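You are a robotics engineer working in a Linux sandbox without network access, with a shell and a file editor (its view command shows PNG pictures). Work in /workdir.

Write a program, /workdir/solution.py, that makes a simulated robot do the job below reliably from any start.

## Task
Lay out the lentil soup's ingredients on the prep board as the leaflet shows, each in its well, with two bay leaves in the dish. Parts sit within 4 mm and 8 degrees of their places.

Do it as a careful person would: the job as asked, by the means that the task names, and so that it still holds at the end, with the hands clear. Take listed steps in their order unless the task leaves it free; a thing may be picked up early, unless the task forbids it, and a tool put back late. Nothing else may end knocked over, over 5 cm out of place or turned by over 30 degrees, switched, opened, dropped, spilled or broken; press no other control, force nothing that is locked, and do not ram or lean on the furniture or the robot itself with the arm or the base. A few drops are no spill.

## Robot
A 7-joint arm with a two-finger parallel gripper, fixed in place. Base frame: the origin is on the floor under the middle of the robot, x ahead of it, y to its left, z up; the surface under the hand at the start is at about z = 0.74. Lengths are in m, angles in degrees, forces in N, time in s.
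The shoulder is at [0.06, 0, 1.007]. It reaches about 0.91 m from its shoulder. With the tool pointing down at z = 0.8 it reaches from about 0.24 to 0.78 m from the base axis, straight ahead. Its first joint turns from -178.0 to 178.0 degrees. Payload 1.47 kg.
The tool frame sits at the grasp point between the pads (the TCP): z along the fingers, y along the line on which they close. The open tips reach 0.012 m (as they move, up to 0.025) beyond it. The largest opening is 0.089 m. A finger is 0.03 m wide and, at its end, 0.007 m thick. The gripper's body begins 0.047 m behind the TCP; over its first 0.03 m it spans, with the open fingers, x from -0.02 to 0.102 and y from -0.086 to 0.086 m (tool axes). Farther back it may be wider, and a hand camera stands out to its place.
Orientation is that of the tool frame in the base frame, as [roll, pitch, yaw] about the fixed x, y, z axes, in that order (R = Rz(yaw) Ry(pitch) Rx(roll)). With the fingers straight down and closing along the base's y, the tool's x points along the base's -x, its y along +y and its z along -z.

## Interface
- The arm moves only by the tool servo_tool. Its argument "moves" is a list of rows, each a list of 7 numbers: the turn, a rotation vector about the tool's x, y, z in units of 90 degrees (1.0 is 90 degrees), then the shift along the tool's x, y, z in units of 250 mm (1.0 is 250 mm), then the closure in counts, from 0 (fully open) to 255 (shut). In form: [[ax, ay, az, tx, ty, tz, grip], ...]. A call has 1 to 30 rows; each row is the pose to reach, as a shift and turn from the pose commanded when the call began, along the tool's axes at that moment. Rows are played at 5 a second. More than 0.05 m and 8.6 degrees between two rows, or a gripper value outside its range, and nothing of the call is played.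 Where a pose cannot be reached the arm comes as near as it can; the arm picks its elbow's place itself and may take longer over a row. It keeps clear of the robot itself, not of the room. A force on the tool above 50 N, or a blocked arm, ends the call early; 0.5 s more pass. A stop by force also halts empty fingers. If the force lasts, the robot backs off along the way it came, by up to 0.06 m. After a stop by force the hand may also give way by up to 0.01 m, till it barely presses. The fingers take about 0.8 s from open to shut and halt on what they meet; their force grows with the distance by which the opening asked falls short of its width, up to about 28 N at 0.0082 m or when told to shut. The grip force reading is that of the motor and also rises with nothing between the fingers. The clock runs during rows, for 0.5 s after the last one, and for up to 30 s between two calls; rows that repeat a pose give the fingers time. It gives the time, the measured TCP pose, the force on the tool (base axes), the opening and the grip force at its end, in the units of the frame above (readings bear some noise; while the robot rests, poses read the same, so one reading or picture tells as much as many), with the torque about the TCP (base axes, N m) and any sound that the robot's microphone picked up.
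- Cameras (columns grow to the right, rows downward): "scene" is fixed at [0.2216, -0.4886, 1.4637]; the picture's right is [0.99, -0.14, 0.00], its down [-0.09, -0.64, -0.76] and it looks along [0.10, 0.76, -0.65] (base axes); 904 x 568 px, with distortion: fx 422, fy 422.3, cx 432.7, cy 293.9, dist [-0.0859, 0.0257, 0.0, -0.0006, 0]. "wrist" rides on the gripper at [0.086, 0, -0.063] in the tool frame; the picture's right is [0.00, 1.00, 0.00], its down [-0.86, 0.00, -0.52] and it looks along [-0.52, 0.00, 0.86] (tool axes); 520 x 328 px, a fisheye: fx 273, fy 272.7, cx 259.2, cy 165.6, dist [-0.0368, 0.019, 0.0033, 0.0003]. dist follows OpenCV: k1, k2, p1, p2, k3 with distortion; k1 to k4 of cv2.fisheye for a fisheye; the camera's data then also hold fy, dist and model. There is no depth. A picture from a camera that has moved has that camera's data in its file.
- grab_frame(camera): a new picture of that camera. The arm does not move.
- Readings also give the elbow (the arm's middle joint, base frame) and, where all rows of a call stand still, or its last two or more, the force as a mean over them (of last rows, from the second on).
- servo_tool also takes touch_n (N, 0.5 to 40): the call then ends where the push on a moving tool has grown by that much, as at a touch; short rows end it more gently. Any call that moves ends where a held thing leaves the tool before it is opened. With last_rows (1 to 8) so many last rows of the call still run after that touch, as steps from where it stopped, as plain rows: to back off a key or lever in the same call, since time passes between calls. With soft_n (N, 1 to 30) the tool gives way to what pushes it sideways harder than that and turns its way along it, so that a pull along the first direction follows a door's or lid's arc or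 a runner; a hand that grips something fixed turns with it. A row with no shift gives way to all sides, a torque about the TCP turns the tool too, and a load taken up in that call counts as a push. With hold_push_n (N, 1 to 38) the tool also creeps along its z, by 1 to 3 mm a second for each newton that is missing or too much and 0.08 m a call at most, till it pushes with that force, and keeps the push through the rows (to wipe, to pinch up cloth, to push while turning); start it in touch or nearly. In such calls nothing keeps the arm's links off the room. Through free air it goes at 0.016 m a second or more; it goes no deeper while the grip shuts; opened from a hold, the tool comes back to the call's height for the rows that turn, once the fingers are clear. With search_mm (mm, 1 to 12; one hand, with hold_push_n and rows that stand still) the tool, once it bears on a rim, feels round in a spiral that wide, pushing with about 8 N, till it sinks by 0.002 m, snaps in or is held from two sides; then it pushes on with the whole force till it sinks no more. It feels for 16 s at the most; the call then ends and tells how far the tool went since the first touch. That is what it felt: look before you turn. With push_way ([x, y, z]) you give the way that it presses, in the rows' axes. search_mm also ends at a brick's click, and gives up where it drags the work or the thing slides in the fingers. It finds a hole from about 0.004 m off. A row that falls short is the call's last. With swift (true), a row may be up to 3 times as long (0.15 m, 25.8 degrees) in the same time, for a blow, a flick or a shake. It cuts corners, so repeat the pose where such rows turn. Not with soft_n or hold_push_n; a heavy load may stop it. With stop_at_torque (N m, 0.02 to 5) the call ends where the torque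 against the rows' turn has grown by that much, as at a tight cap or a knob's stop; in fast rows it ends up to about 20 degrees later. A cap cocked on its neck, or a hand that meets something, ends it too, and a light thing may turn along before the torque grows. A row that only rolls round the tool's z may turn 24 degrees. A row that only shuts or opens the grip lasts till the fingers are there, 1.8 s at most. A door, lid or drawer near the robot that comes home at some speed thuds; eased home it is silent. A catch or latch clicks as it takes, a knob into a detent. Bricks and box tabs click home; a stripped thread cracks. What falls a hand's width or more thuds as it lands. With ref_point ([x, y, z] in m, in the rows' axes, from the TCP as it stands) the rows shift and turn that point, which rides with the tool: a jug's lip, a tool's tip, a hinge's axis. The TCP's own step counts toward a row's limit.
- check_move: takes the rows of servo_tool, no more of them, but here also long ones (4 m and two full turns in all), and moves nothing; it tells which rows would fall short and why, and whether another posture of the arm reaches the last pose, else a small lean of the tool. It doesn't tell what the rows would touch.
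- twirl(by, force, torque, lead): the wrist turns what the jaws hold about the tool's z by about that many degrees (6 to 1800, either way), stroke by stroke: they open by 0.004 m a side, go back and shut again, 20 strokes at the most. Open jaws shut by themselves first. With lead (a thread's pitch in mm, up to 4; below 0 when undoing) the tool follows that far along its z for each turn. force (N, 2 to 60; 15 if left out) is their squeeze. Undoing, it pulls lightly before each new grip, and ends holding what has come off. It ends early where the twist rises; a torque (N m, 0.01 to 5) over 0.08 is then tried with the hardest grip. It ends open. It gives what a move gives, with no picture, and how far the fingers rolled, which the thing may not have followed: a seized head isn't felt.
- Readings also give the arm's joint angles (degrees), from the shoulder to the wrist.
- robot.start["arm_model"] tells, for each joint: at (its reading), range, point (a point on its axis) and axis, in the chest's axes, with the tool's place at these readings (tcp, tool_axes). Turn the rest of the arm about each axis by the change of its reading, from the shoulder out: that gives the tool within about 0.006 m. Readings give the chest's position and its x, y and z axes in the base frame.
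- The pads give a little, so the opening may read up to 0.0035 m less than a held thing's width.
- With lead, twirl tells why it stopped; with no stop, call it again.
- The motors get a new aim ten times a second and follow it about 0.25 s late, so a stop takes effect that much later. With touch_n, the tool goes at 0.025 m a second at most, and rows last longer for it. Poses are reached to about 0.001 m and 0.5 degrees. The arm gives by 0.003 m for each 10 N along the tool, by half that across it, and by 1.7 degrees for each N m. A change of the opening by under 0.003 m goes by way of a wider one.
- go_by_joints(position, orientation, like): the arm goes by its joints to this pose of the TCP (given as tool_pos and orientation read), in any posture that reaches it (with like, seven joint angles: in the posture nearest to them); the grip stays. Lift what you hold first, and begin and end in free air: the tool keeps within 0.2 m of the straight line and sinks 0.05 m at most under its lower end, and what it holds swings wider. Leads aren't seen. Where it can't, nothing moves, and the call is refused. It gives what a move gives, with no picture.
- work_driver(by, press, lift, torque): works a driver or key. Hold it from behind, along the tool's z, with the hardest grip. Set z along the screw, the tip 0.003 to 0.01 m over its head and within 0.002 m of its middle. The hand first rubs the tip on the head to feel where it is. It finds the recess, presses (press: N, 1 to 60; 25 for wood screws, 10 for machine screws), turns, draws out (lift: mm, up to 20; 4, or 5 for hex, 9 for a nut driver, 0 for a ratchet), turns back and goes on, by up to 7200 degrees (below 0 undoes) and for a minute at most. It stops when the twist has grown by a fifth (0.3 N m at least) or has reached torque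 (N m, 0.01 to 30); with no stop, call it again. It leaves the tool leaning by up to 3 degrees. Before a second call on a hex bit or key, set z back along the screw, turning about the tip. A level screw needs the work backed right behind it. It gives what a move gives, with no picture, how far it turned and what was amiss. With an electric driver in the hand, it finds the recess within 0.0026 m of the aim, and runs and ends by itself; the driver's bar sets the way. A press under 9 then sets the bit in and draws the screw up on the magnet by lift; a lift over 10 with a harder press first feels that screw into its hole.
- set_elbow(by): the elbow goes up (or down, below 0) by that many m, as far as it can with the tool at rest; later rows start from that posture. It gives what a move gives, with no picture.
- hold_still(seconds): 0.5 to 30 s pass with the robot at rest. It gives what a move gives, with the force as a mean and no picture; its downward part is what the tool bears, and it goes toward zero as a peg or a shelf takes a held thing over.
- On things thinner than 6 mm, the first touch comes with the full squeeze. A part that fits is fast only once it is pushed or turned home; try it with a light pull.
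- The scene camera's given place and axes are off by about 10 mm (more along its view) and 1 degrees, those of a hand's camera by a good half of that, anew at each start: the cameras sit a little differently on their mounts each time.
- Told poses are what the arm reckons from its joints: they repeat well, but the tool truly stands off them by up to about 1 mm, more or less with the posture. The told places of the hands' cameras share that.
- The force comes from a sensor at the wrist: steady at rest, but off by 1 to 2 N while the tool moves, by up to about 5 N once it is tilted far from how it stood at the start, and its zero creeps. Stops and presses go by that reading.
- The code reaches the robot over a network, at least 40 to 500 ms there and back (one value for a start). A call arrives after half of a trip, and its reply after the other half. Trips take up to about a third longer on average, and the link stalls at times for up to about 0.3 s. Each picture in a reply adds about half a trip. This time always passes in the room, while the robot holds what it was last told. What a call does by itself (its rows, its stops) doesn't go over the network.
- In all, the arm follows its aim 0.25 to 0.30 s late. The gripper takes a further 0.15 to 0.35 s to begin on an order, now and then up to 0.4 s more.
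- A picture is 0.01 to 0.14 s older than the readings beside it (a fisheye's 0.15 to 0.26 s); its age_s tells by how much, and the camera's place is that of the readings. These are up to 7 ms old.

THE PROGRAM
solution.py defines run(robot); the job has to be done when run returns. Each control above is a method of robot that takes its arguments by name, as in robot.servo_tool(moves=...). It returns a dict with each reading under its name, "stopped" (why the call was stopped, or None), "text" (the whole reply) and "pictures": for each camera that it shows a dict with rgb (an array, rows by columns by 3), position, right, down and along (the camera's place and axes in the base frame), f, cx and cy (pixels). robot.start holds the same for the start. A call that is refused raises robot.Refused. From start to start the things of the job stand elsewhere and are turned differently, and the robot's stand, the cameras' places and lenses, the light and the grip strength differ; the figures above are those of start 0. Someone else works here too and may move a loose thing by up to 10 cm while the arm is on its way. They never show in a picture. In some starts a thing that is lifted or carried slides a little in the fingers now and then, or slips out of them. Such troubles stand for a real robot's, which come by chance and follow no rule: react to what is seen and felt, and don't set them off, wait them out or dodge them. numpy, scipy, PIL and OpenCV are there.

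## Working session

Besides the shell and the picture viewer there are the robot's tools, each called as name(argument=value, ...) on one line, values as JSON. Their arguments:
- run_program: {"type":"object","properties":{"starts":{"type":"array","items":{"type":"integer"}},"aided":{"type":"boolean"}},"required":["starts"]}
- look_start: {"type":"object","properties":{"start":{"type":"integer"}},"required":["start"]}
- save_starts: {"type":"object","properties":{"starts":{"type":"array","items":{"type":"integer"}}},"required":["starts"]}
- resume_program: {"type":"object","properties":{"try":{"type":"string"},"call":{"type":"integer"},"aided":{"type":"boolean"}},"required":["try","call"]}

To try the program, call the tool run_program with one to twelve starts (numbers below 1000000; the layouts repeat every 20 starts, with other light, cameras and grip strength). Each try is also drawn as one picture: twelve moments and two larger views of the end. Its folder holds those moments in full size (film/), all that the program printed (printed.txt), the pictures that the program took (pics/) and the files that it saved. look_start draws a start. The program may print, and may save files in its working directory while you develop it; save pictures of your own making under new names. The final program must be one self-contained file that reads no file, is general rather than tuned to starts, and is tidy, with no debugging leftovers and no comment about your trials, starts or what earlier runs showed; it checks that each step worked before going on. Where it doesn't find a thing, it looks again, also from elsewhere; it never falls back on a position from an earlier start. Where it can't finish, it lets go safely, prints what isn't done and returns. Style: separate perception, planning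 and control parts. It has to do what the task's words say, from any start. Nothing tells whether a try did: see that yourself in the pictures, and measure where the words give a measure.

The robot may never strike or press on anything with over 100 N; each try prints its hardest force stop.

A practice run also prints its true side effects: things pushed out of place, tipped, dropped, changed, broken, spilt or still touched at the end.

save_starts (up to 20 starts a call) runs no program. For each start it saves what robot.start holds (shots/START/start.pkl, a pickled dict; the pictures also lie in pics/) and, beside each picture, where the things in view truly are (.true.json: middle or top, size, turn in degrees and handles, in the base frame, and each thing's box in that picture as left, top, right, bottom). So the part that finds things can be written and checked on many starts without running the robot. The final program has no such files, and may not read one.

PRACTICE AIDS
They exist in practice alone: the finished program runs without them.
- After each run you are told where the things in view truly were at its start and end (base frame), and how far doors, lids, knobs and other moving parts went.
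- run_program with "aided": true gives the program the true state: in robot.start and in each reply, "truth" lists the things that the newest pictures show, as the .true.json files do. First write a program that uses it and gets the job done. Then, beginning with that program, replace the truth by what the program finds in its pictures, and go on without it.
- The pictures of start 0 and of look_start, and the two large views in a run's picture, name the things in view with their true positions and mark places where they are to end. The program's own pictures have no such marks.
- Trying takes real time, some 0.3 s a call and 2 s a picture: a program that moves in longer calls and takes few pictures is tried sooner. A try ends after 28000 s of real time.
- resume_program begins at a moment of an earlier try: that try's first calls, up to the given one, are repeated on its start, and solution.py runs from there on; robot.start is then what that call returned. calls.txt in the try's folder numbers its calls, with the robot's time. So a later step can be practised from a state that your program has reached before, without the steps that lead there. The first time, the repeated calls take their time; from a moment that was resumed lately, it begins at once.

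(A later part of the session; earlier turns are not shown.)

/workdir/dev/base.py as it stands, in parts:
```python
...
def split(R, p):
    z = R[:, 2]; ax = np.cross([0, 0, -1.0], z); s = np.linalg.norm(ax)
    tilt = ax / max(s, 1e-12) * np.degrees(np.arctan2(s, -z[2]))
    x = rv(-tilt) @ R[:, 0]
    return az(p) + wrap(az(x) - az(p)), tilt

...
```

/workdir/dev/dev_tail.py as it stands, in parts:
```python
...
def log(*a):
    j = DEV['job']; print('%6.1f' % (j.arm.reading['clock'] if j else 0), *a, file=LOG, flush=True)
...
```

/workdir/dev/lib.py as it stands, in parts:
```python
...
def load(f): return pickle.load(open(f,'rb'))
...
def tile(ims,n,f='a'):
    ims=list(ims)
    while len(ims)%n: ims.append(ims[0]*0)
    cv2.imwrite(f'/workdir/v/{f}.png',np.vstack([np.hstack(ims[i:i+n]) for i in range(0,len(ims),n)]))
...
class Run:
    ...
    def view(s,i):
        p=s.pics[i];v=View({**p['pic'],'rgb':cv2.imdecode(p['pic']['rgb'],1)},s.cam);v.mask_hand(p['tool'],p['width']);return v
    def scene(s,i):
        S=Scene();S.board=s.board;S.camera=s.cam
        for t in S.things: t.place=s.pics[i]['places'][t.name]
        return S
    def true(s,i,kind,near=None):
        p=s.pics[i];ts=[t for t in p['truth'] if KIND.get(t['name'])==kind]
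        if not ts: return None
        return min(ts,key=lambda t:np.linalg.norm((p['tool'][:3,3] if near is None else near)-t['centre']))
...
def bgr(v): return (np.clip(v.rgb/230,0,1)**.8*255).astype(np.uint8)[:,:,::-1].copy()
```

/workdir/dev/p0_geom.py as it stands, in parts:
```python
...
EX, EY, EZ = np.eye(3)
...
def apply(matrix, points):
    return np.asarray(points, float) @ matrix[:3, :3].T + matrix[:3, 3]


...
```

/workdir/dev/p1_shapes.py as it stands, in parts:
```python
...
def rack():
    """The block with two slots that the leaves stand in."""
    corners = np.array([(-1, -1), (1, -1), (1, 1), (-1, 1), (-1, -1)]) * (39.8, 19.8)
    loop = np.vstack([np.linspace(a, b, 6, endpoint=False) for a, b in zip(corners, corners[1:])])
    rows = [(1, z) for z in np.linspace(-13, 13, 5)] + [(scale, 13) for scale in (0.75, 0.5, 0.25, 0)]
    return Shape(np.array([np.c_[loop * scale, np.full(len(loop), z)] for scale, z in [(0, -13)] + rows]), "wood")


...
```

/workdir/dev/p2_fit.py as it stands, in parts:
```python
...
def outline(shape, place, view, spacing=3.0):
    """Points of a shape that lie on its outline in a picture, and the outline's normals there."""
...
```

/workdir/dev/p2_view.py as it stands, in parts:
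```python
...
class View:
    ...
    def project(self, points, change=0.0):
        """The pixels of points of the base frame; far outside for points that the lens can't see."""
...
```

```bash
cd /workdir/dev && cat p1_shapes.py; cat lib.py; cat x2.py; cat summ.py; cat build.py
```

```text
class Shape:
    """A thing's skin: a grid of points in mm whose rows are closed loops, with a paint for each point.

    Overlapping runs of rows make convex pieces.  A label is a disc on the top face: radius, height and the paint round it.
    """

    def __init__(self, grid, paints, run=None, label=None, dots=None):
        self.grid = grid = grid * MM
        run = run or len(grid)
        self.pieces = [grid[first:first + run].reshape(-1, 3) for first in range(0, len(grid) - run + 1, run // 2)]
        self.label = label and (lathe([label[:2]], 40)[0] * MM, label[2])
        self.dots = dots
        self.cloud = ndimage.zoom(np.concatenate([grid, grid[:, :1]], 1), (3, 4, 1), order=1).reshape(-1, 3)
        self.low, self.high = grid.min((0, 1)), grid.max((0, 1))
        self.corners = grid.reshape(-1, 3)[np.unique(np.argmax(grid.reshape(-1, 3) @ directions(120).T, axis=0))]
        beside = np.roll(grid, -1, 1)
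        middles = ((grid + beside)[1:] + (grid + beside)[:-1]).reshape(-1, 3) / 4
        facets = np.cross(beside[1:] - grid[:-1], beside[:-1] - grid[1:]).reshape(-1, 3) / 2
        areas = np.linalg.norm(facets, axis=1)
        chosen = np.random.default_rng(0).permutation(np.searchsorted(
            np.cumsum(areas), (np.arange(SKIN_SPOTS) + 0.5) * areas.sum() / SKIN_SPOTS))
        self.spots = middles[chosen]
        self.normals = unit(facets[chosen]) * np.sign(np.sum(facets * middles))
        self.spot_paints = np.broadcast_to(paints, grid.shape[:2])[1:].ravel()[chosen]
        self.paints = tuple(sorted(set(self.spot_paints) - {ANY}))


# Small marks on a skin: their places and size, and the mix of red, green and blue in which they stand out.
Dots = collections.namedtuple("Dots", "points size mix")
SKIN_SPOTS = 600
ANY = "any"


def directions(count):
    """Directions spread evenly over the sphere."""
    height, angle = np.linspace(-1, 1, count), np.arange(count) * np.pi * (3 - np.sqrt(5))
    return np.c_[np.sqrt(1 - height ** 2)[:, None] * np.c_[np.cos(angle), np.sin(angle)], height]


def lathe(profile, count=47):
    """The grid of a body turned about z, from rows of (radius, height)."""
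    profile = np.array(profile, float)
    return profile[:, None, :1] * ring(count) + profile[:, None, 1:] * EZ


def smooth(rows, count):
    """A smooth curve through the rows."""
    return CubicSpline(np.linspace(0, 1, len(rows)), rows)(np.linspace(0, 1, count))


def turned(*rows, label=None):
    """A body turned about z, from rows of (radius, height, the paint that leads up to them)."""
    profile, paints = [rows[0][:2]], [rows[0][2]]
    for before, row in zip(rows, rows[1:]):
        count = int(np.hypot(row[0] - before[0], row[1] - before[1]) / 4) + 1
        profile += list(np.linspace(before[:2], row[:2], count + 1)[1:])
        paints += [row[2]] * count
    return Shape(lathe(profile), np.array(paints)[:, None], label=label)


def tin(paint):
    return turned((0, -19, ANY), (19, -19, ANY), (19.8, -18, paint), (19.8, 18, paint), (18.7, 19, paint),
                  (15, 19, paint), (0, 19, ANY), label=(14.9, 19, paint))


def bulb(profile, paint, crown):
    return Shape(lathe(np.maximum(smooth(profile, 31), (0, -21.5))), paint, dots=crown)


def potato():
    """A lumpy body whose radius is a polynomial of the direction."""
    angles = np.linspace(0, np.pi, 31)
    way = lathe(np.c_[np.sin(angles), -np.cos(angles)])
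    powers = [p for p in itertools.product(range(5), repeat=3) if sum(p) in (3, 4)]
    terms = (1.0, -3.0, -2.2, 2.4, -3.9, 4.3, 0.6, -0.7, 0.1, 2.9, -0.3, 1.6, -3.0, 0.3, 1.4, 0.0, -2.1, 4.8, 0.2,
             -4.7, 5.1, 0.1, -0.3, 0.2, 4.6)
    eyes = [(-16.4, -16.2, 0.2), (2.2, -20.0, 2.6), (-4.7, 20.3, 3.0), (-14.4, 14.6, 6.8), (-15.8, -12.0, 10.7),
            (6.9, 17.0, 10.2), (16.3, 9.5, 12.6), (10.3, -11.6, 16.1)]
    radius = 21 + sum(term * np.prod(way ** power, -1) for term, power in zip(terms, powers))
    return Shape(way * radius[..., None], "potato", dots=Dots(np.array(eyes) * MM, 1.3 * MM, (-1, 0, 0)))


def sausage():
    """Bent, with the tied tip toward -x and the outer side toward +y."""
    stations = [(0, -58.5), (7.9, -57), (11.6, -53), *[(13.8, x) for x in range(-44, 52, 10)],
                (13.6, 57), (10.3, 60), (0, 61)]
    grid = lathe(stations, 23)[..., [2, 0, 1]]
    angle, radius = grid[..., 0] / 290, 290 + grid[..., 1]
    return Shape(np.dstack([radius * np.sin(angle), radius * np.cos(angle) - 287.3, grid[..., 2]]), "sausage", 4)


def squash():
    """A wedge of a hollow fruit along x, lying on one cut face, with the other toward -y."""
    steps, angles = np.linspace(0, np.pi, 25), np.radians(np.linspace(0, 78, 11))
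    x, arc = -41.3 * np.cos(steps), np.c_[np.cos(angles), 0.97 * np.sin(angles)]
    outer = (smooth([49.7, 46.6, 41.5, 40.3, 44.8], 25) * np.sin(steps))[:, None, None] * arc
    inner = 21 * np.sqrt(np.maximum(1 - (x / 26) ** 2, 0))[:, None, None] * arc[::-2]
    faces = [np.linspace(a, b, 5, axis=1)[:, 1:-1] for a, b in ((outer[:, -1], inner[:, 0]), (inner[:, -1], outer[:, 0]))]
    loops = np.concatenate([outer, faces[0], inner, faces[1]], 1) + (-20.7, -20)
    paints = ["rind"] * 10 + ["flesh"] * 4 + [ANY] * 5 + ["flesh"] * 4
    return Shape(np.dstack([np.broadcast_to(x[:, None], loops.shape[:2]), loops]), paints, 5)


def leaf():
    """Flat, with the stalk toward -x."""
    half = smooth([1.0, 7.0, 9.8, 10.3, 9.1, 5.6, 0.7], 25)[:, None]
    loops = np.broadcast_arrays(np.linspace(-30, 30, 25)[:, None], half * ring(16)[:, 0], 0.6 * ring(16)[:, 1])
    return Shape(np.dstack(loops), "leaf")


def rack():
    """The block with two slots that the leaves stand in."""
    corners = np.array([(-1, -1), (1, -1), (1, 1), (-1, 1), (-1, -1)]) * (39.8, 19.8)
    loop = np.vstack([np.linspace(a, b, 6, endpoint=False) for a, b in zip(corners, corners[1:])])
    rows = [(1, z) for z in np.linspace(-13, 13, 5)] + [(scale, 13) for scale in (0.75, 0.5, 0.25, 0)]
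    return Shape(np.array([np.c_[loop * scale, np.full(len(loop), z)] for scale, z in [(0, -13)] + rows]), "wood")


SHAPES = {
    "jar": turned((0, -43, ANY), (25, -43, ANY), (28, -40, "lentils"), (28, 24, "lentils"), (28, 31, ANY),
                  (27.8, 41.5, "gold"), (26.4, 42.8, "gold"), (22, 42.8, "gold"), (0, 42.8, "paper"), label=(22, 42.8, "gold")),
    "coriander": tin("yellow"),
    "cumin": tin("blue"),
    "oregano": tin("green"),
    "paprika": tin("red"),
    "tomato": bulb([(0, -21), (12.5, -21.3), (23, -14), (25.9, -1), (21.6, 12), (11.5, 19.5), (0, 20.8)],
                   "tomato", Dots(EZ[None] * 20.3 * MM, 2 * MM, (0, 1, -0.6))),
    "onion": bulb([(0, -21.5), (11.5, -20), (19.7, -11.5), (24.7, 0), (22.4, 12.7), (12.5, 21.2), (0, 22.5)],
                  "onion", Dots(EZ[None] * 24 * MM, 2.5 * MM, (-1, 0, 0))),
    "potato": potato(),
    "squash": squash(),
    "sausage": sausage(),
    "dish": turned((0, -14.5, ANY), (32, -14.5, ANY), (34, -10, "china"), (46.7, 12, "china"), (46.7, 13.6, "china"),
                   (44, 13.6, "china"), (33, -10.5, "china"), (0, -10.5, "china")),
    "leaf": leaf(),
    "rack": rack()}

# Paints as ranges of hue (degrees), saturation and lightness, with the slate as the neutral grey.
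PAINTS = {
    "blue": ((-145, -80), (0.14, 2.0), (-3, 0.5)),
    "red": ((0, 10), (0.50, 1.25), (-3, 1)),
    "tomato": ((8, 36), (0.90, 2.0), (-3, 1)),
    "potato": ((10, 31), (0.60, 1.0), (-3, 1)),
    "sausage": ((19, 44), (0.62, 1.45), (-3, 1)),
    "onion": ((46, 63), (0.22, 0.55), (-0.8, 2)),
    "lentils": ((48, 66), (0.22, 0.65), (-1.0, 1)),
    "wood": ((45, 68), (0.40, 0.95), (-1.2, 1)),
    "flesh": ((61, 70), (0.66, 1.2), (-1.0, 1)),
    "gold": ((66, 77), (0.52, 1.4), (-1.2, 2)),
    "yellow": ((71, 87), (0.70, 3.0), (-2, 2)),
    "leaf": ((69, 90), (0.17, 0.45), (-1.0, 1)),
    "rind": ((73, 118), (0.18, 0.70), (-3, -0.45)),
    "green": ((86, 138), (0.42, 1.3), (-3, 1)),
    "paper": ((45, 70), (0.07, 0.22), (-0.3, 2)),
    "china": ((-180, 180), (0.0, 0.10), (0.25, 2))}
from scipy import ndimage
from scipy.interpolate import CubicSpline
import contextlib,functools,collections,itertools,pickle,glob,time,sys,json,os
for _f in ['p0_geom.py','p1_models.py','p1_shapes.py','p2_view.py','p2_fit.py','p2_marks.py','p2_scene.py','p3_plan.py','p3_moves.py','p4_control.py']: exec(compile(open('/workdir/dev/'+_f).read(),_f,'exec'))
np.set_printoptions(suppress=True,precision=4,linewidth=200)
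LOGS=sorted(glob.glob('/workdir/runs/009*/log.pkl')+glob.glob('/workdir/runs/010*/log.pkl'))
def load(f): return pickle.load(open(f,'rb'))
def toolof(l): return tool_pose({'tool_pos':l[2],'orientation':l[3]})
def tile(ims,n,f='a'):
    ims=list(ims)
    while len(ims)%n: ims.append(ims[0]*0)
    cv2.imwrite(f'/workdir/v/{f}.png',np.vstack([np.hstack(ims[i:i+n]) for i in range(0,len(ims),n)]))
def viewof(l,E):
    v=View(l[1],E); v.mask_hand(toolof(l),l[5] if len(l)>5 else .0888); return v
KIND={'lentil jar':'jar','salad tomato':'tomato','pearl onion':'onion','baby potato':'potato','squash quarter':'squash','sausage link':'sausage','herb dish':'dish','fresh bay leaf':'leaf','cumin tin':'cumin','coriander tin':'coriander','oregano tin':'oregano','paprika tin':'paprika'}
def truepose(t,B):
    k=KIND[t['name']];c=np.array(t['centre'],float)
    if k=='onion': c[2]-=.0045
    if k=='leaf' and t['tilt']>60: return pose(c,B[:3,:3]@turn(EY*-t['tilt']))
    return pose(c,yaw=t['yaw'])
def crop(v,pix,ok,n=220,text=''):
    c=(pix.min(0)+pix.max(0))/2;s=n/(np.ptp(pix,axis=0).max()*1.25+6)
    im=cv2.warpAffine(v.rgb,np.array([[s,0,n/2-s*c[0]],[0,s,n/2-s*c[1]]]),(n,n),flags=cv2.INTER_CUBIC);im=(np.clip(im/230,0,1)**.8*255).astype(np.uint8)[:,:,::-1].copy()
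    for p,o in zip((pix-c)*s+n/2,ok): cv2.circle(im,tuple(np.round(p).astype(int)),1,(0,255,0) if o else (255,0,255),-1)
    cv2.putText(im,text,(2,12),0,.4,(0,255,255))
    return im

def learn_grey(v,B):
    g=level_grid(np.zeros(3),(.22,.165),.004).reshape(-1,3);px=v.project(apply(B,g[box_distance(g,BOARD_HALF)>.015]-EZ*.02))
    v.camera.grey=np.median(sample(v.rgb,px)[sample(v.usable,px)>.99],0)
def hider(B):
    def hidden(p,eye):
        q=apply(inverse(B),p[:,None]+unit(eye-p)[:,None]*np.array([.002,.004,.007,.011,.016,.024])[:,None])
        return np.any(q[...,2]<ground_height(q)-.001,1)
    return hidden
def dataset(f):
    L=load(f);B,E=load('/workdir/dev/cals.pkl')[f];learn_grey(viewof(L[0],E),B);return L,B,E
def show(sh,P,v,hid,text='',n=200):
    T=trace_shape(sh,P,v,2,hid);px=np.vstack([t.pixels for t in T])
    return crop(v,px,np.concatenate([t.support() for t in T]),n,text) if len(px)>3 else np.zeros((n,n,3),np.uint8)

class Run:
    def __init__(s,name):
        s.d=load(f'/workdir/runs/{name}/log.pkl');s.pics=s.d['pics'];s.board=s.d['board'];s.cam=Camera();s.cam.error=s.d['error'];s.cam.grey=s.d['grey']
    def view(s,i):
        p=s.pics[i];v=View({**p['pic'],'rgb':cv2.imdecode(p['pic']['rgb'],1)},s.cam);v.mask_hand(p['tool'],p['width']);return v
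    def scene(s,i):
        S=Scene();S.board=s.board;S.camera=s.cam
        for t in S.things: t.place=s.pics[i]['places'][t.name]
        return S
    def true(s,i,kind,near=None):
        p=s.pics[i];ts=[t for t in p['truth'] if KIND.get(t['name'])==kind]
        if not ts: return None
        return min(ts,key=lambda t:np.linalg.norm((p['tool'][:3,3] if near is None else near)-t['centre']))
def named(S,n): return [t for t in S.things if t.name==n][0]
def bgr(v): return (np.clip(v.rgb/230,0,1)**.8*255).astype(np.uint8)[:,:,::-1].copy()

import os
START = int(os.getcwd().split('start')[-1]) if 'start' in os.getcwd() else -1
def tr(kind):
    T = DEV['job'].arm.reading.get('truth') or DEV['truth']
    ts = [t for t in T if KINDS_T.get(t['name']) == kind]
    return ts[0] if ts else None
def experiment(robot):
    j = Job(robot); a = j.arm; S = j.scene; log('start', START, os.getcwd())
    j.find_board(); v = j.look_down(-.32); th = {t.name: t for t in S.things}
    for t in S.things:
        if t.kind in ('tomato', 'onion', 'potato', 'squash', 'sausage'):
            f = S.search(t, [v])
            if f and f[0].quality > SURE: S.adopt(t, f[0].place, [v], 180)
    t = th['sausage']; DEV['cur'] = 'sausage'; tilt = 0; seq = []; goal = t.goal.copy()
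    def note():
        x = tr('sausage')
        if x: seq.append((x['tilt'], round(float(apply(inverse(S.board), x['centre'])[1] * 1000), 1)))
    patch(Arm, 'grip', lambda *a: note()); patch(Arm, 'feel', lambda *a: note()); patch(Job, 'release', lambda *a: note())
    for trial in range(16):
        off, angle = ((2, 0), (2.5, 0), (2, 2), (-1, 2), (2, 0))[(trial + START) % 5]; del seq[:]
        t.goal = goal @ pose([0, off * MM, 0])
        try:
            move = j.approach(t); j.take(t, move); t.roll = 11 if tilt > 8 else angle; j.set_down(move); n = len(PICS)
            y = bearing(S.board[:3, 1])
            for side in (0, 180):
                with contextlib.suppress(Trouble): j.look_at(t.middle, .19, spins=y + side + np.arange(-30, 31, 15), leans=[-24], without=t)
            x = [x for x in DEV['truth'] if x['name'] == 'sausage link'][0]
            log('SAUSAGE trial', trial, 'off', off, 'angle', angle, 'from', tilt, 'pic', n, len(PICS) - n, 'end', x['tilt'], seq[2:]); tilt = x['tilt']
        except Trouble as e:
            log('SAUSAGE trouble', e); j.let_go()
            with contextlib.suppress(Trouble): j.find(t)
from lib import *
import re
for d in sorted(glob.glob(f'/workdir/runs/{sys.argv[1]}_*'),key=lambda d:int(d.split('start')[-1])):
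    L=open(d+'/log.txt').read().splitlines();cur='';ev=[];n=collections.Counter()
    for l in L:
        if ' == ' in l: cur=l.split('== ')[1]
        elif 'TROUBLE' in l: ev.append(cur+':'+l.split('TROUBLE in ')[1].replace('stopped in row','').split(';')[0][:44])
        elif 'GONE' in l or 'Error' in l or 'NO PLAN' in l: ev.append(cur+':'+l[7:].strip()[:40])
        elif 'search:' in l: ev.append(cur+':wriggle')
        elif ' grip ' in l and cur and float(l.split()[2])in(0,47.2,46.2,38.5,35.2,25.2): n[cur]+=1
    bad=[]
    try:
        r=Run(os.path.basename(d));T=r.pics[-1]['truth'];b=[t for t in T if t['name']=='prep board'][0];B=pose(np.array(b['centre'])+EZ*.01,yaw=b['yaw']);worst=[0,0]
        if abs(wrap(b['yaw']-bearing(r.board[:3,0])))<1: B[:3,:3]=r.board[:3,:3]
        for t in Scene().parts:
            g=B@t.goal;x=r.true(len(r.pics)-1,t.kind,g[:3,3])
            if x is None: bad.append(t.name+' unseen');continue
            e=np.linalg.norm((x['centre']-g[:3,3])[:2])*1000;y=0 if t.is_round else wrap(x['yaw']-bearing(B[:3,0]));ti=x['tilt']-5*(t.kind=='potato')-3*(t.kind=='leaf')
            worst=[max(worst[0],e),max(worst[1],abs(y),abs(ti))]
            if e>2.8 or abs(y)>5 or abs(ti)>4: bad.append('%s %.1fmm y%.0f t%d'%(t.name,e,y,x['tilt']))
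    except Exception as x: bad.append(repr(x)[:50]);worst=[0,0]
    c=collections.Counter(ev)
    print(d.split('/')[-1],L[-1].split()[0],'worst %.1f %.0f'%tuple(worst),bad,'| regrips',{k:v for k,v in n.items() if v>1},'|','; '.join(f'{k}'+(f' x{v}' if v>1 else '') for k,v in c.items())[:int(sys.argv[2]) if len(sys.argv)>2 else 420])
import sys
parts=['p0_geom.py','p1_models.py','p1_shapes.py','p2_view.py','p2_fit.py','p2_marks.py','p2_scene.py','p3_plan.py','p3_moves.py','p4_control.py']
s=''.join(open('/workdir/dev/'+p).read() for p in parts+sys.argv[1:])
open('/workdir/solution.py','w').write(s); print(len(s.splitlines()),'lines')
```

```bash
cd /workdir && ls runs/016 runs/016/* | head -60; ls start0/pics; cat start0/pics/000_scene.true.json 2>/dev/null | head -50
```

```text
000_scene.json
000_scene.png
000_wrist.json
000_wrist.pngls: cannot access 'runs/016': No such file or directory
ls: cannot access 'runs/016/*': No such file or directory
```

```bash
cd /workdir && ls runs | tail -30; for s in 32 35 36 22; do echo "--- $s"; sed -n '/== first leaf/,$p' runs/016_start$s/log.txt | grep -v "NO PLAN\|no way\|sits False" | head -36 | cut -c1-190; done
```

```text
013_start29
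013_start30
013_start31
014_start0
014_start1
014_start2
014_start3
014_start4
014_start5
014_start6
014_start7
014_start8
014_start9
015_start1
015_start2
015_start3
015_start5
015_start9
016_start22
016_start27
016_start28
016_start29
016_start32
016_start33
016_start34
016_start35
016_start36
016_start37
016_start38
016_start39
--- 32
 586.4 == first leaf
 597.9     examine #65 rack [0.56, 0.55, 0.55] (383.4 -119.6 -8.8 y180 t1) 
 597.9     rack #65 first leaf (368.3 -119.9 13.2 y-5 t79)TRUE(367.9 -118.9 13.6 y-7 t77)
 597.9     rack #65 second leaf (407.8 -119.6 12.6 y-12 t76)TRUE(408.2 -120.0 13.5 y-7 t77)
 597.9     local board (-0.5 -4.0 0.0 y-0 t0)
 597.9     plan lean 0/45 roll 53/39 tip 0.6 spare 0.062 target (123.0 -59.0 15.2 y-0 t45)
 602.3     plan lean 0/45 roll 53/39 tip 0.6 spare 0.062 target (123.0 -59.0 15.2 y-0 t45)
 606.9     feel short 0.5 F [0.1, 0.0, 0.2] w 0.0224
 608.3     grip 0.0 -> 2.0 24.0 N
 622.1     local board (-0.2 -0.7 0.4 y-0 t0)
 628.1     feel short 0.5 F [1.3, -1.2, -2.7] w 0.002
 629.4     grip 8.0 -> 7.9 0.0 N
 639.5     examine #69 first leaf [0.82, 0.8, 0.7] (125.2 -61.0 -6.8 y-1 t0) TRUE(125.3 -60.9 -6.9 y-2 t3)
 639.5     local board (-1.0 -1.6 -0.3 y0 t0)
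 639.5     sits True [2.9 1.1]
 639.5   done
 639.5 == second leaf
 650.0     examine #71 rack [0.58, 0.58, 0.58] (383.3 -119.5 -8.5 y180 t0) 
 650.0     rack #71 second leaf (407.3 -119.6 13.1 y-14 t76)TRUE(408.2 -120.0 13.5 y-7 t77)
 650.0     local board (-0.6 -3.7 0.0 y-0 t0)
 650.0     plan lean 8/45 roll 56/38 tip 0.6 spare 0.050 target (123.0 -81.0 15.2 y-0 t45)
 654.3     plan lean 8/45 roll 56/38 tip 0.6 spare 0.050 target (123.0 -81.0 15.2 y-0 t45)
 657.5     feel short 0.3 F [0.2, -0.5, 0.0] w 0.0221
 658.7     grip 0.0 -> 2.0 24.1 N
 674.3     local board (-0.4 -0.5 0.1 y-0 t0)
 680.2     feel short 0.5 F [0.9, -1.2, -2.9] w 0.002
 681.6     grip 8.0 -> 7.9 0.0 N
 691.5     examine #75 second leaf [0.83, 0.71, 0.62] (126.4 -81.0 -6.0 y10 t5) TRUE(126.5 -80.7 -6.9 y9 t3)
 691.5     local board (-1.2 -1.6 0.1 y0 t0)
 693.6     grip 88.8 -> 88.8 0.0 N
 702.7     examine #77 second leaf [0.82, 0.84, 0.67] (126.4 -80.8 -6.6 y10 t5) TRUE(126.5 -80.7 -6.9 y9 t3)
 702.7     local board (-1.1 -1.3 -0.2 y-0 t0)
 705.0     grip 88.8 -> 88.8 0.0 N
 714.3     examine #79 second leaf [0.82, 0.79, 0.7] (126.2 -81.3 -7.0 y10 t5) TRUE(126.5 -80.7 -6.9 y9 t3)
 714.3     local board (-1.3 -1.8 -0.4 y-0 t0)
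 716.4     grip 88.8 -> 88.8 0.0 N
--- 35
 635.2 == first leaf
 643.6     examine #71 rack [0.59, 0.58, 0.6] (384.9 -114.8 -8.0 y180 t0) 
 643.6     rack #71 first leaf (366.9 -112.5 14.4 y-27 t72)TRUE(370.3 -115.2 15.2 y-6 t77)
 643.6     rack #71 second leaf (409.5 -115.0 12.5 y-13 t77)TRUE(409.9 -115.2 15.3 y-5 t77)
 643.6     plan lean 8/45 roll 54/38 tip 0.6 spare 0.072 target (123.0 -59.0 15.2 y0 t45)
 648.0     plan lean 8/45 roll 54/38 tip 0.6 spare 0.072 target (123.0 -59.0 15.2 y0 t45)
 651.5     feel short 0.5 F [-0.7, 0.0, 1.0] w 0.0218
 653.0     grip 0.0 -> 2.0 23.5 N
 667.0     local board (-0.0 0.5 0.4 y0 t0)
 675.7     feel short 0.5 F [-0.3, 0.1, 0.8] w 0.002
 677.1     grip 8.0 -> 8.2 0.1 N
 687.6     examine #75 first leaf [0.81, 0.77, 0.69] (125.5 -59.7 -6.8 y11 t0) TRUE(126.4 -59.1 -5.8 y12 t3)
 690.0     grip 88.8 -> 88.7 0.0 N
 699.3     examine #77 first leaf [0.82, 0.82, 0.69] (125.6 -60.0 -6.6 y12 t1) TRUE(126.4 -59.1 -5.8 y12 t3)
 701.6     grip 88.8 -> 88.7 0.0 N
 710.9     examine #79 first leaf [0.79, 0.8, 0.73] (125.5 -59.8 -6.9 y12 t1) TRUE(126.4 -59.1 -5.8 y12 t3)
 713.3     grip 88.8 -> 88.7 0.0 N
 722.6     examine #81 first leaf [0.84, 0.81, 0.71] (125.7 -59.8 -6.9 y12 t2) TRUE(126.4 -59.1 -5.8 y12 t3)
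 725.0     grip 88.8 -> 88.7 0.0 N
 734.6     examine #83 first leaf [0.83, 0.82, 0.73] (125.4 -59.7 -6.9 y12 t2) TRUE(126.4 -59.1 -5.8 y12 t3)
 737.5     grip 88.8 -> 88.7 0.0 N
 747.1     examine #85 first leaf [0.8, 0.8, 0.75] (125.3 -59.9 -7.2 y12 t2) TRUE(126.4 -59.1 -5.8 y12 t3)
 749.9     grip 88.8 -> 88.7 0.1 N
 759.2     examine #87 first leaf [0.84, 0.85, 0.74] (125.4 -59.7 -7.0 y12 t2) TRUE(126.4 -59.1 -5.8 y12 t3)
 761.9     grip 88.8 -> 88.7 0.1 N
 771.6     examine #89 first leaf [0.78, 0.79, 0.71] (125.1 -59.8 -7.0 y12 t2) TRUE(126.4 -59.1 -5.8 y12 t3)
 771.6   FAILED it doesn't sit right
 771.6 == second leaf
 780.5     examine #91 rack [0.7, 0.69, 0.69] (385.0 -114.8 -7.8 y180 t1) 
 780.5     rack #91 second leaf (409.6 -114.9 13.2 y-12 t78)TRUE(409.9 -115.2 15.3 y-6 t77)
 780.5     plan lean 8/45 roll 52/37 tip 0.6 spare 0.039 target (123.0 -81.0 15.2 y0 t45)
 784.8     plan lean 8/45 roll 52/37 tip 0.6 spare 0.039 target (123.0 -81.0 15.2 y0 t45)
 788.1     feel short 0.5 F [-0.3, 0.1, 0.5] w 0.0221
 789.6     grip 0.0 -> 2.0 24.4 N
 811.2     feel short 0.5 F [-0.1, -0.1, 0.5] w 0.002
 812.5     grip 8.0 -> 8.2 0.0 N
--- 36
 655.0 == first leaf
 663.8     examine #75 rack [0.62, 0.62, 0.62] (384.7 -115.8 -7.9 y180 t0) 
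 663.8     rack #75 first leaf (369.3 -116.3 13.7 y-5 t78)TRUE(369.7 -115.8 14.6 y-6 t77)
 663.8     rack #75 second leaf (409.6 -116.3 13.8 y-5 t78)TRUE(410.0 -116.6 14.6 y-6 t77)
 663.8     local board (-0.4 -0.5 0.1 y0 t0)
 663.8     plan lean 0/45 roll 52/38 tip 0.6 spare 0.063 target (123.0 -59.0 15.2 y-0 t45)
 668.2     plan lean 0/45 roll 52/38 tip 0.6 spare 0.063 target (123.0 -59.0 15.2 y-0 t45)
 671.7     feel short 0.8 F [-0.1, -0.2, -0.7] w 0.0218
 674.4     grip 0.0 -> 2.0 24.3 N
 695.2     feel short 0.6 F [0.0, -0.2, -0.5] w 0.002
 696.5     grip 8.0 -> 8.2 0.1 N
 707.0     examine #79 first leaf [0.83, 0.82, 0.69] (124.2 -58.9 -6.7 y-1 t0) TRUE(125.1 -58.8 -6.4 y-1 t3)
 707.0     sits True [2.9 1.1]
 707.0   done
 707.0 == second leaf
 718.0     examine #81 rack [0.75, 0.73, 0.74] (384.7 -115.6 -7.6 y180 t1) 
 718.0     rack #81 second leaf (405.6 -113.7 15.3 y-22 t66)TRUE(410.0 -116.6 14.6 y-6 t77)
 718.0     plan lean 8/45 roll 55/39 tip 0.6 spare 0.053 target (123.0 -81.0 15.2 y-0 t45)
 723.2     plan lean 8/45 roll 55/39 tip 0.6 spare 0.053 target (123.0 -81.0 15.2 y-0 t45)
 726.7     feel short 0.6 F [0.3, -0.1, -0.6] w 0.0218
 728.2     grip 0.0 -> 2.0 24.0 N
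 752.4     feel short 0.4 F [-0.1, -0.4, -0.9] w 0.002
 753.8     grip 8.0 -> 8.2 0.0 N
 764.0     examine #85 second leaf [0.82, 0.8, 0.77] (125.4 -82.8 -6.6 y10 t0) TRUE(126.5 -82.9 -6.4 y10 t3)
 766.7     grip 88.8 -> 88.4 0.1 N
 776.0     examine #87 second leaf [0.82, 0.82, 0.71] (125.3 -82.7 -6.2 y11 t1) TRUE(126.5 -82.9 -6.4 y10 t3)
 778.6     grip 88.8 -> 88.4 0.0 N
 788.0     examine #89 second leaf [0.82, 0.83, 0.69] (125.4 -82.9 -6.3 y10 t1) TRUE(126.5 -82.9 -6.4 y10 t3)
 790.4     grip 88.8 -> 88.4 0.1 N
 799.7     examine #91 second leaf [0.79, 0.79, 0.74] (125.3 -82.9 -6.7 y10 t1) TRUE(126.5 -82.9 -6.4 y10 t3)
 802.2     grip 88.8 -> 88.4 0.1 N
 811.2     examine #93 second leaf [0.81, 0.82, 0.73] (125.3 -82.8 -6.6 y11 t2) TRUE(126.5 -82.9 -6.4 y10 t3)
 813.5     grip 88.8 -> 88.4 0.1 N
 822.6     examine #95 second leaf [0.85, 0.85, 0.75] (125.1 -83.0 -6.7 y11 t2) TRUE(126.5 -82.9 -6.4 y10 t3)
 825.3     grip 88.8 -> 88.4 0.0 N
 834.4     examine #97 second leaf [0.82, 0.83, 0.76] (125.5 -82.9 -6.7 y11 t2) TRUE(126.5 -82.9 -6.4 y10 t3)
--- 22
 699.6 == first leaf
 709.5     examine #65 rack [0.59, 0.58, 0.58] (384.8 -115.9 -7.6 y180 t0) 
 709.5     rack #65 first leaf (369.1 -115.8 14.3 y-15 t78)TRUE(370.0 -115.6 15.1 y-7 t77)
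 709.5     rack #65 second leaf (409.2 -116.0 13.7 y-12 t77)TRUE(409.6 -116.2 15.1 y-6 t77)
 709.5     local board (-0.3 -0.5 0.1 y-0 t0)
 709.5     plan lean 0/45 roll 53/40 tip 0.6 spare 0.048 target (123.0 -59.0 15.2 y-0 t45)
 714.8     plan lean 0/45 roll 53/40 tip 0.6 spare 0.048 target (123.0 -59.0 15.2 y-0 t45)
 720.8     feel short 0.2 F [0.0, 0.6, -0.1] w 0.0224
 722.6     grip 0.0 -> 2.1 17.8 N
 743.5     residual (np.float64(0.0008363478777005322), np.float64(0.25198204301296))
 747.1     feel short 1.1 F [0.3, 0.2, 0.0] w 0.0021
 748.8     grip 8.1 -> 8.0 0.1 N
 761.1     examine #69 first leaf [0.83, 0.78, 0.67] (125.9 -58.4 -6.1 y1 t1) TRUE(126.3 -57.7 -5.9 y1 t3)
 761.1     sits True [1.3 1.1]
 761.1   done
 761.1 == second leaf
 774.6     examine #71 rack [0.69, 0.69, 0.69] (384.7 -115.8 -7.6 y180 t1) 
 774.6     rack #71 second leaf (409.7 -116.5 14.2 y-2 t79)TRUE(409.6 -116.2 15.1 y-6 t77)
 774.6     plan lean 8/45 roll 59/37 tip 0.6 spare 0.033 target (123.0 -81.0 15.2 y-0 t45)
 780.4     plan lean 8/45 roll 59/37 tip 0.6 spare 0.033 target (123.0 -81.0 15.2 y-0 t45)
 784.6     feel short 0.4 F [-0.3, 0.6, -0.1] w 0.022
 786.4     grip 0.0 -> 2.1 18.3 N
 809.8     residual (np.float64(0.0007344053843529054), np.float64(0.26622847486785833))
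 813.4     feel short 0.8 F [-0.1, 0.1, 0.2] w 0.0021
 815.2     grip 8.1 -> 8.0 0.1 N
 827.5     examine #75 second leaf [0.83, 0.83, 0.62] (125.2 -80.1 -6.6 y-3 t0) TRUE(126.6 -79.7 -5.9 y-3 t3)
 827.5     sits True [2.1 2.7]
 827.5   done
 834.4     follow #76 jar 0.65 (-134.7 83.1 30.1 y0 t0) TRUE(-133.7 83.1 31.1 y-1 t0)
 834.4     follow #76 coriander 0.65 (100.1 82.1 6.8 y1 t0) TRUE(100.4 82.7 7.1 y0 t0)
 834.4     follow #76 cumin 0.52 (24.5 82.6 7.3 y1 t0) TRUE(24.7 83.3 7.1 y-1 t0)
 834.4     follow #76 oregano 0.61 (-50.1 81.8 7.2 y-2 t0) TRUE(-49.6 82.4 7.1 y-1 t0)
 834.4     follow #76 tomato 0.67 (-62.1 -0.2 9.0 y124 t0) TRUE(-62.3 0.6 10.1 y0 t0)
 834.4     follow #76 onion 0.81 (-134.6 0.4 8.8 y-0 t0) TRUE(-133.7 1.1 9.6 y19 t0)
 834.4     follow #76 first potato 0.81 (8.9 5.4 7.3 y-0 t0) TRUE(8.6 6.5 8.1 y0 t5)
 834.4     follow #76 second potato 0.80 (78.5 15.2 7.1 y1 t0) TRUE(78.0 16.6 8.1 y0 t5)
```

```bash
cd /workdir && cat dev/t17.py; ls shots | head -30; python3 - <<'E'
import json,glob
f=sorted(glob.glob('/workdir/shots/*/pics/000_scene.true.json'))[0]
d=json.load(open(f))
for t in (d if isinstance(d,list) else d.get('things',d)):
    if 'leaf' in t['name'] or 'rack' in t['name'] or 'dish' in t['name']: print(t)
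E
```

```text
from lib import *
ims=[]
for d in sorted(glob.glob('/workdir/runs/016_*')):
    n=os.path.basename(d)
    if n[-2:] in('34',): continue
    r=Run(n);out=[];by=bearing(r.board[:3,0])
    for i,p in enumerate(r.pics):
        if p['tag']=='aim' and 'leaf' in (p['cur'] or ''):
            T=r.true(i,'leaf');P=p['tool']@p['load'];F=r.true(i+2,'leaf',apply(r.board,LEAF_PLACES[p['cur']]))
            out.append('hand d%s y%.0f t%.0f -> y%.0f'%(np.round((T['centre']-P[:3,3])@r.board[:3,:3]*1000,1),wrap(T['yaw']-by),T['tilt'],wrap(F['yaw']-by)))
            if len(ims)<2: ims.append(bgr(r.view(i)))
        if p['tag']=='aim' and p['cur']=='squash' and n[-2:]=='35' and len(ims)<4:
            v=r.view(i);im=bgr(v)
            for q in v.project(apply(p['tool']@p['load'],outline(SHAPES['squash'],p['tool']@p['load'],v)[0])): cv2.circle(im,tuple(np.round(q).astype(int)),1,(0,255,0),-1)
            ims.append(im)
    print(n,out)
tile([cv2.resize(i,None,fx=1.5,fy=1.5) for i in ims],2)
0
1
10
11
12
13
14
15
16
17
18
19
2
3
4
5
6
7
8
9
{'name': 'herb dish', 'centre': [0.643, -0.034, 0.766], 'size': [0.094, 0.094, 0.029], 'yaw': -45.0, 'tilt': 0, 'foot_top_z': [0.752, 0.781], 'box': [584, 364, 631, 406]}
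{'name': 'fresh bay leaf', 'centre': [0.708, -0.121, 0.787], 'size': [0.06, 0.021, 0.003], 'yaw': -50.0, 'tilt': 78, 'foot_top_z': [0.757, 0.817], 'box': [651, 404, 667, 417]}
{'name': 'fresh bay leaf', 'centre': [0.736, -0.15, 0.787], 'size': [0.06, 0.021, 0.003], 'yaw': -50.0, 'tilt': 78, 'foot_top_z': [0.757, 0.817], 'box': [673, 414, 689, 428]}
```

```bash
cd /workdir/dev && cat > t18.py <<'E'
from lib import *
ims=[]
for n,i in (('35',71),('36',81),('32',71),('28',None),('38',None)):
    r=Run('016_start'+n)
    if i is None:
        L=open(f'/workdir/runs/016_start{n}/log.txt').read()
        L=L[L.index('== second leaf'):]
        print(n,L[:1200]); i=int(L.split('rack #')[1].split()[0])
    S=r.scene(i+1)
    for k in (i-1,i):
        v=r.view(k);im=bgr(v);s=2.0
        c=v.project(S.rack.middle+EZ*.02)
        im=cv2.warpAffine(im,np.array([[s,0,190-s*c[0]],[0,s,150-s*c[1]]]),(380,300),flags=cv2.INTER_CUBIC)
        for t in S.parts:
            if t.kind=='leaf' and t.place is not None:
                for q in v.project(apply(t.place,outline(t.shape,t.place,v)[0])): cv2.circle(im,tuple(np.round((q-c)*s+(190,150)).astype(int)),1,(255,0,255),-1)
        cv2.putText(im,n,(2,12),0,.4,(0,255,255));ims.append(im)
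tile(ims,4)
E
python3 t18.py
```

```text
28 == second leaf
 724.2     examine #85 rack [0.72, 0.7, 0.7] (384.1 -117.1 -7.2 y180 t0) 
 724.2     rack #85 second leaf (408.9 -117.3 14.3 y-9 t78)TRUE(410.0 -118.1 14.8 y-6 t77)
 724.2     local board (-1.3 -2.1 0.2 y-0 t0)
 724.2     sits False [285.   78.3]
 724.2     plan lean 8/45 roll 55/37 tip 0.6 spare 0.051 target (123.0 -81.0 15.2 y0 t45)
 729.2     plan lean 8/45 roll 55/37 tip 0.6 spare 0.051 target (123.0 -81.0 15.2 y0 t45)
 732.4     feel short 0.6 F [-0.2, 0.6, -0.9] w 0.0219
 733.6     grip 0.0 -> 0.0 21.6 N
 733.6 TROUBLE in take the grip is wrong
 735.3     grip 10.0 -> 10.5 0.0 N
 744.8     examine #88 rack [0.78, 0.76, 0.77] (384.0 -117.3 -7.3 y180 t0) 
 744.8     rack #88 second leaf NO
 744.8     search #88 second leaf [0.56, 0.54, 0.47] (395.9 -248.3 -31.4 y73 t0) TRUE(422.5 -153.6 77.8 y62 t93)
 754.2     examine #90 second leaf [0.01, 0.0, 0.0] NO (408.7 -216.5 -33.8 y54 t23) TRUE(432.8 -210.9 28.8 y156 t94)
 761.0     examine #92 second leaf [0.0, 0.0, 0.0] NO (401.8 -231.9 -31.7 y76 t0) TRUE(423.1 -292.1 27.7 y46 t93)
 771.9     search #94 second leaf [0.64, 0.6, 0.55] (-208.2 -60.0 -19.4 y-65 t0) TRUE(-267.0 -32.1 142.1 y-98 t92)
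 779.8     examine #96 
38 == second leaf
 753.0     examine #76 rack [0.75, 0.75, 0.74] (385.2 -114.5 -8.1 y180 t1) 
 753.0     rack #76 second leaf (410.2 -114.8 13.8 y-7 t78)TRUE(410.7 -114.7 14.8 y-6 t77)
 753.0     local board (0.2 0.6 0.0 y0 t0)
 753.0     sits False [285.9  78.3]
 753.0     plan lean 8/45 roll 57/36 tip 0.6 spare 0.050 target (123.0 -81.0 15.2 y0 t45)
 758.7     plan lean 8/45 roll 57/36 tip 0.6 spare 0.050 target (123.0 -81.0 15.2 y0 t45)
 762.5     feel short 0.7 F [0.8, 0.3, -1.2] w 0.0224
 764.1     grip 0.0 -> 0.0 16.5 N
 764.1 TROUBLE in take the grip is wrong
 766.2     grip 10.0 -> 10.1 0.0 N
 768.5     SHORT [ 0.729 -0.147  0.847] [ 5. -7. 45.] gap [0.005 1.474] [-21.0, 48.8, 10.2, 66.7, -1.0, 61.2, -59.1] clock: 768.5 | tool_pos: [0.7327, -0.1517, 0.8476] | orientation: [-179.8, -7.8, 45.0] | wrist_force: [0.8, 0.2, -1.2] | mean force: [0.76, 0.29, -1.22] | torque: [0.01, 0.09, 0.0] | gripper_width: 0.0101 | grip_force: 0.0 | joint angles: [-21.0, 48.8, 10.2, 66.7, -1.0, 61.2, -59.1] | elbow: [0.3012, -0.0821, 1.1609]
 775.8     examine #79 rack [0.84, 0.83, 0.82] (385.4 -114.2 -7.8 y180 t1) 
 775.8     rack #79 second leaf NO
 775.8     search #79 second leaf [0.65, 0.65, 0
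```

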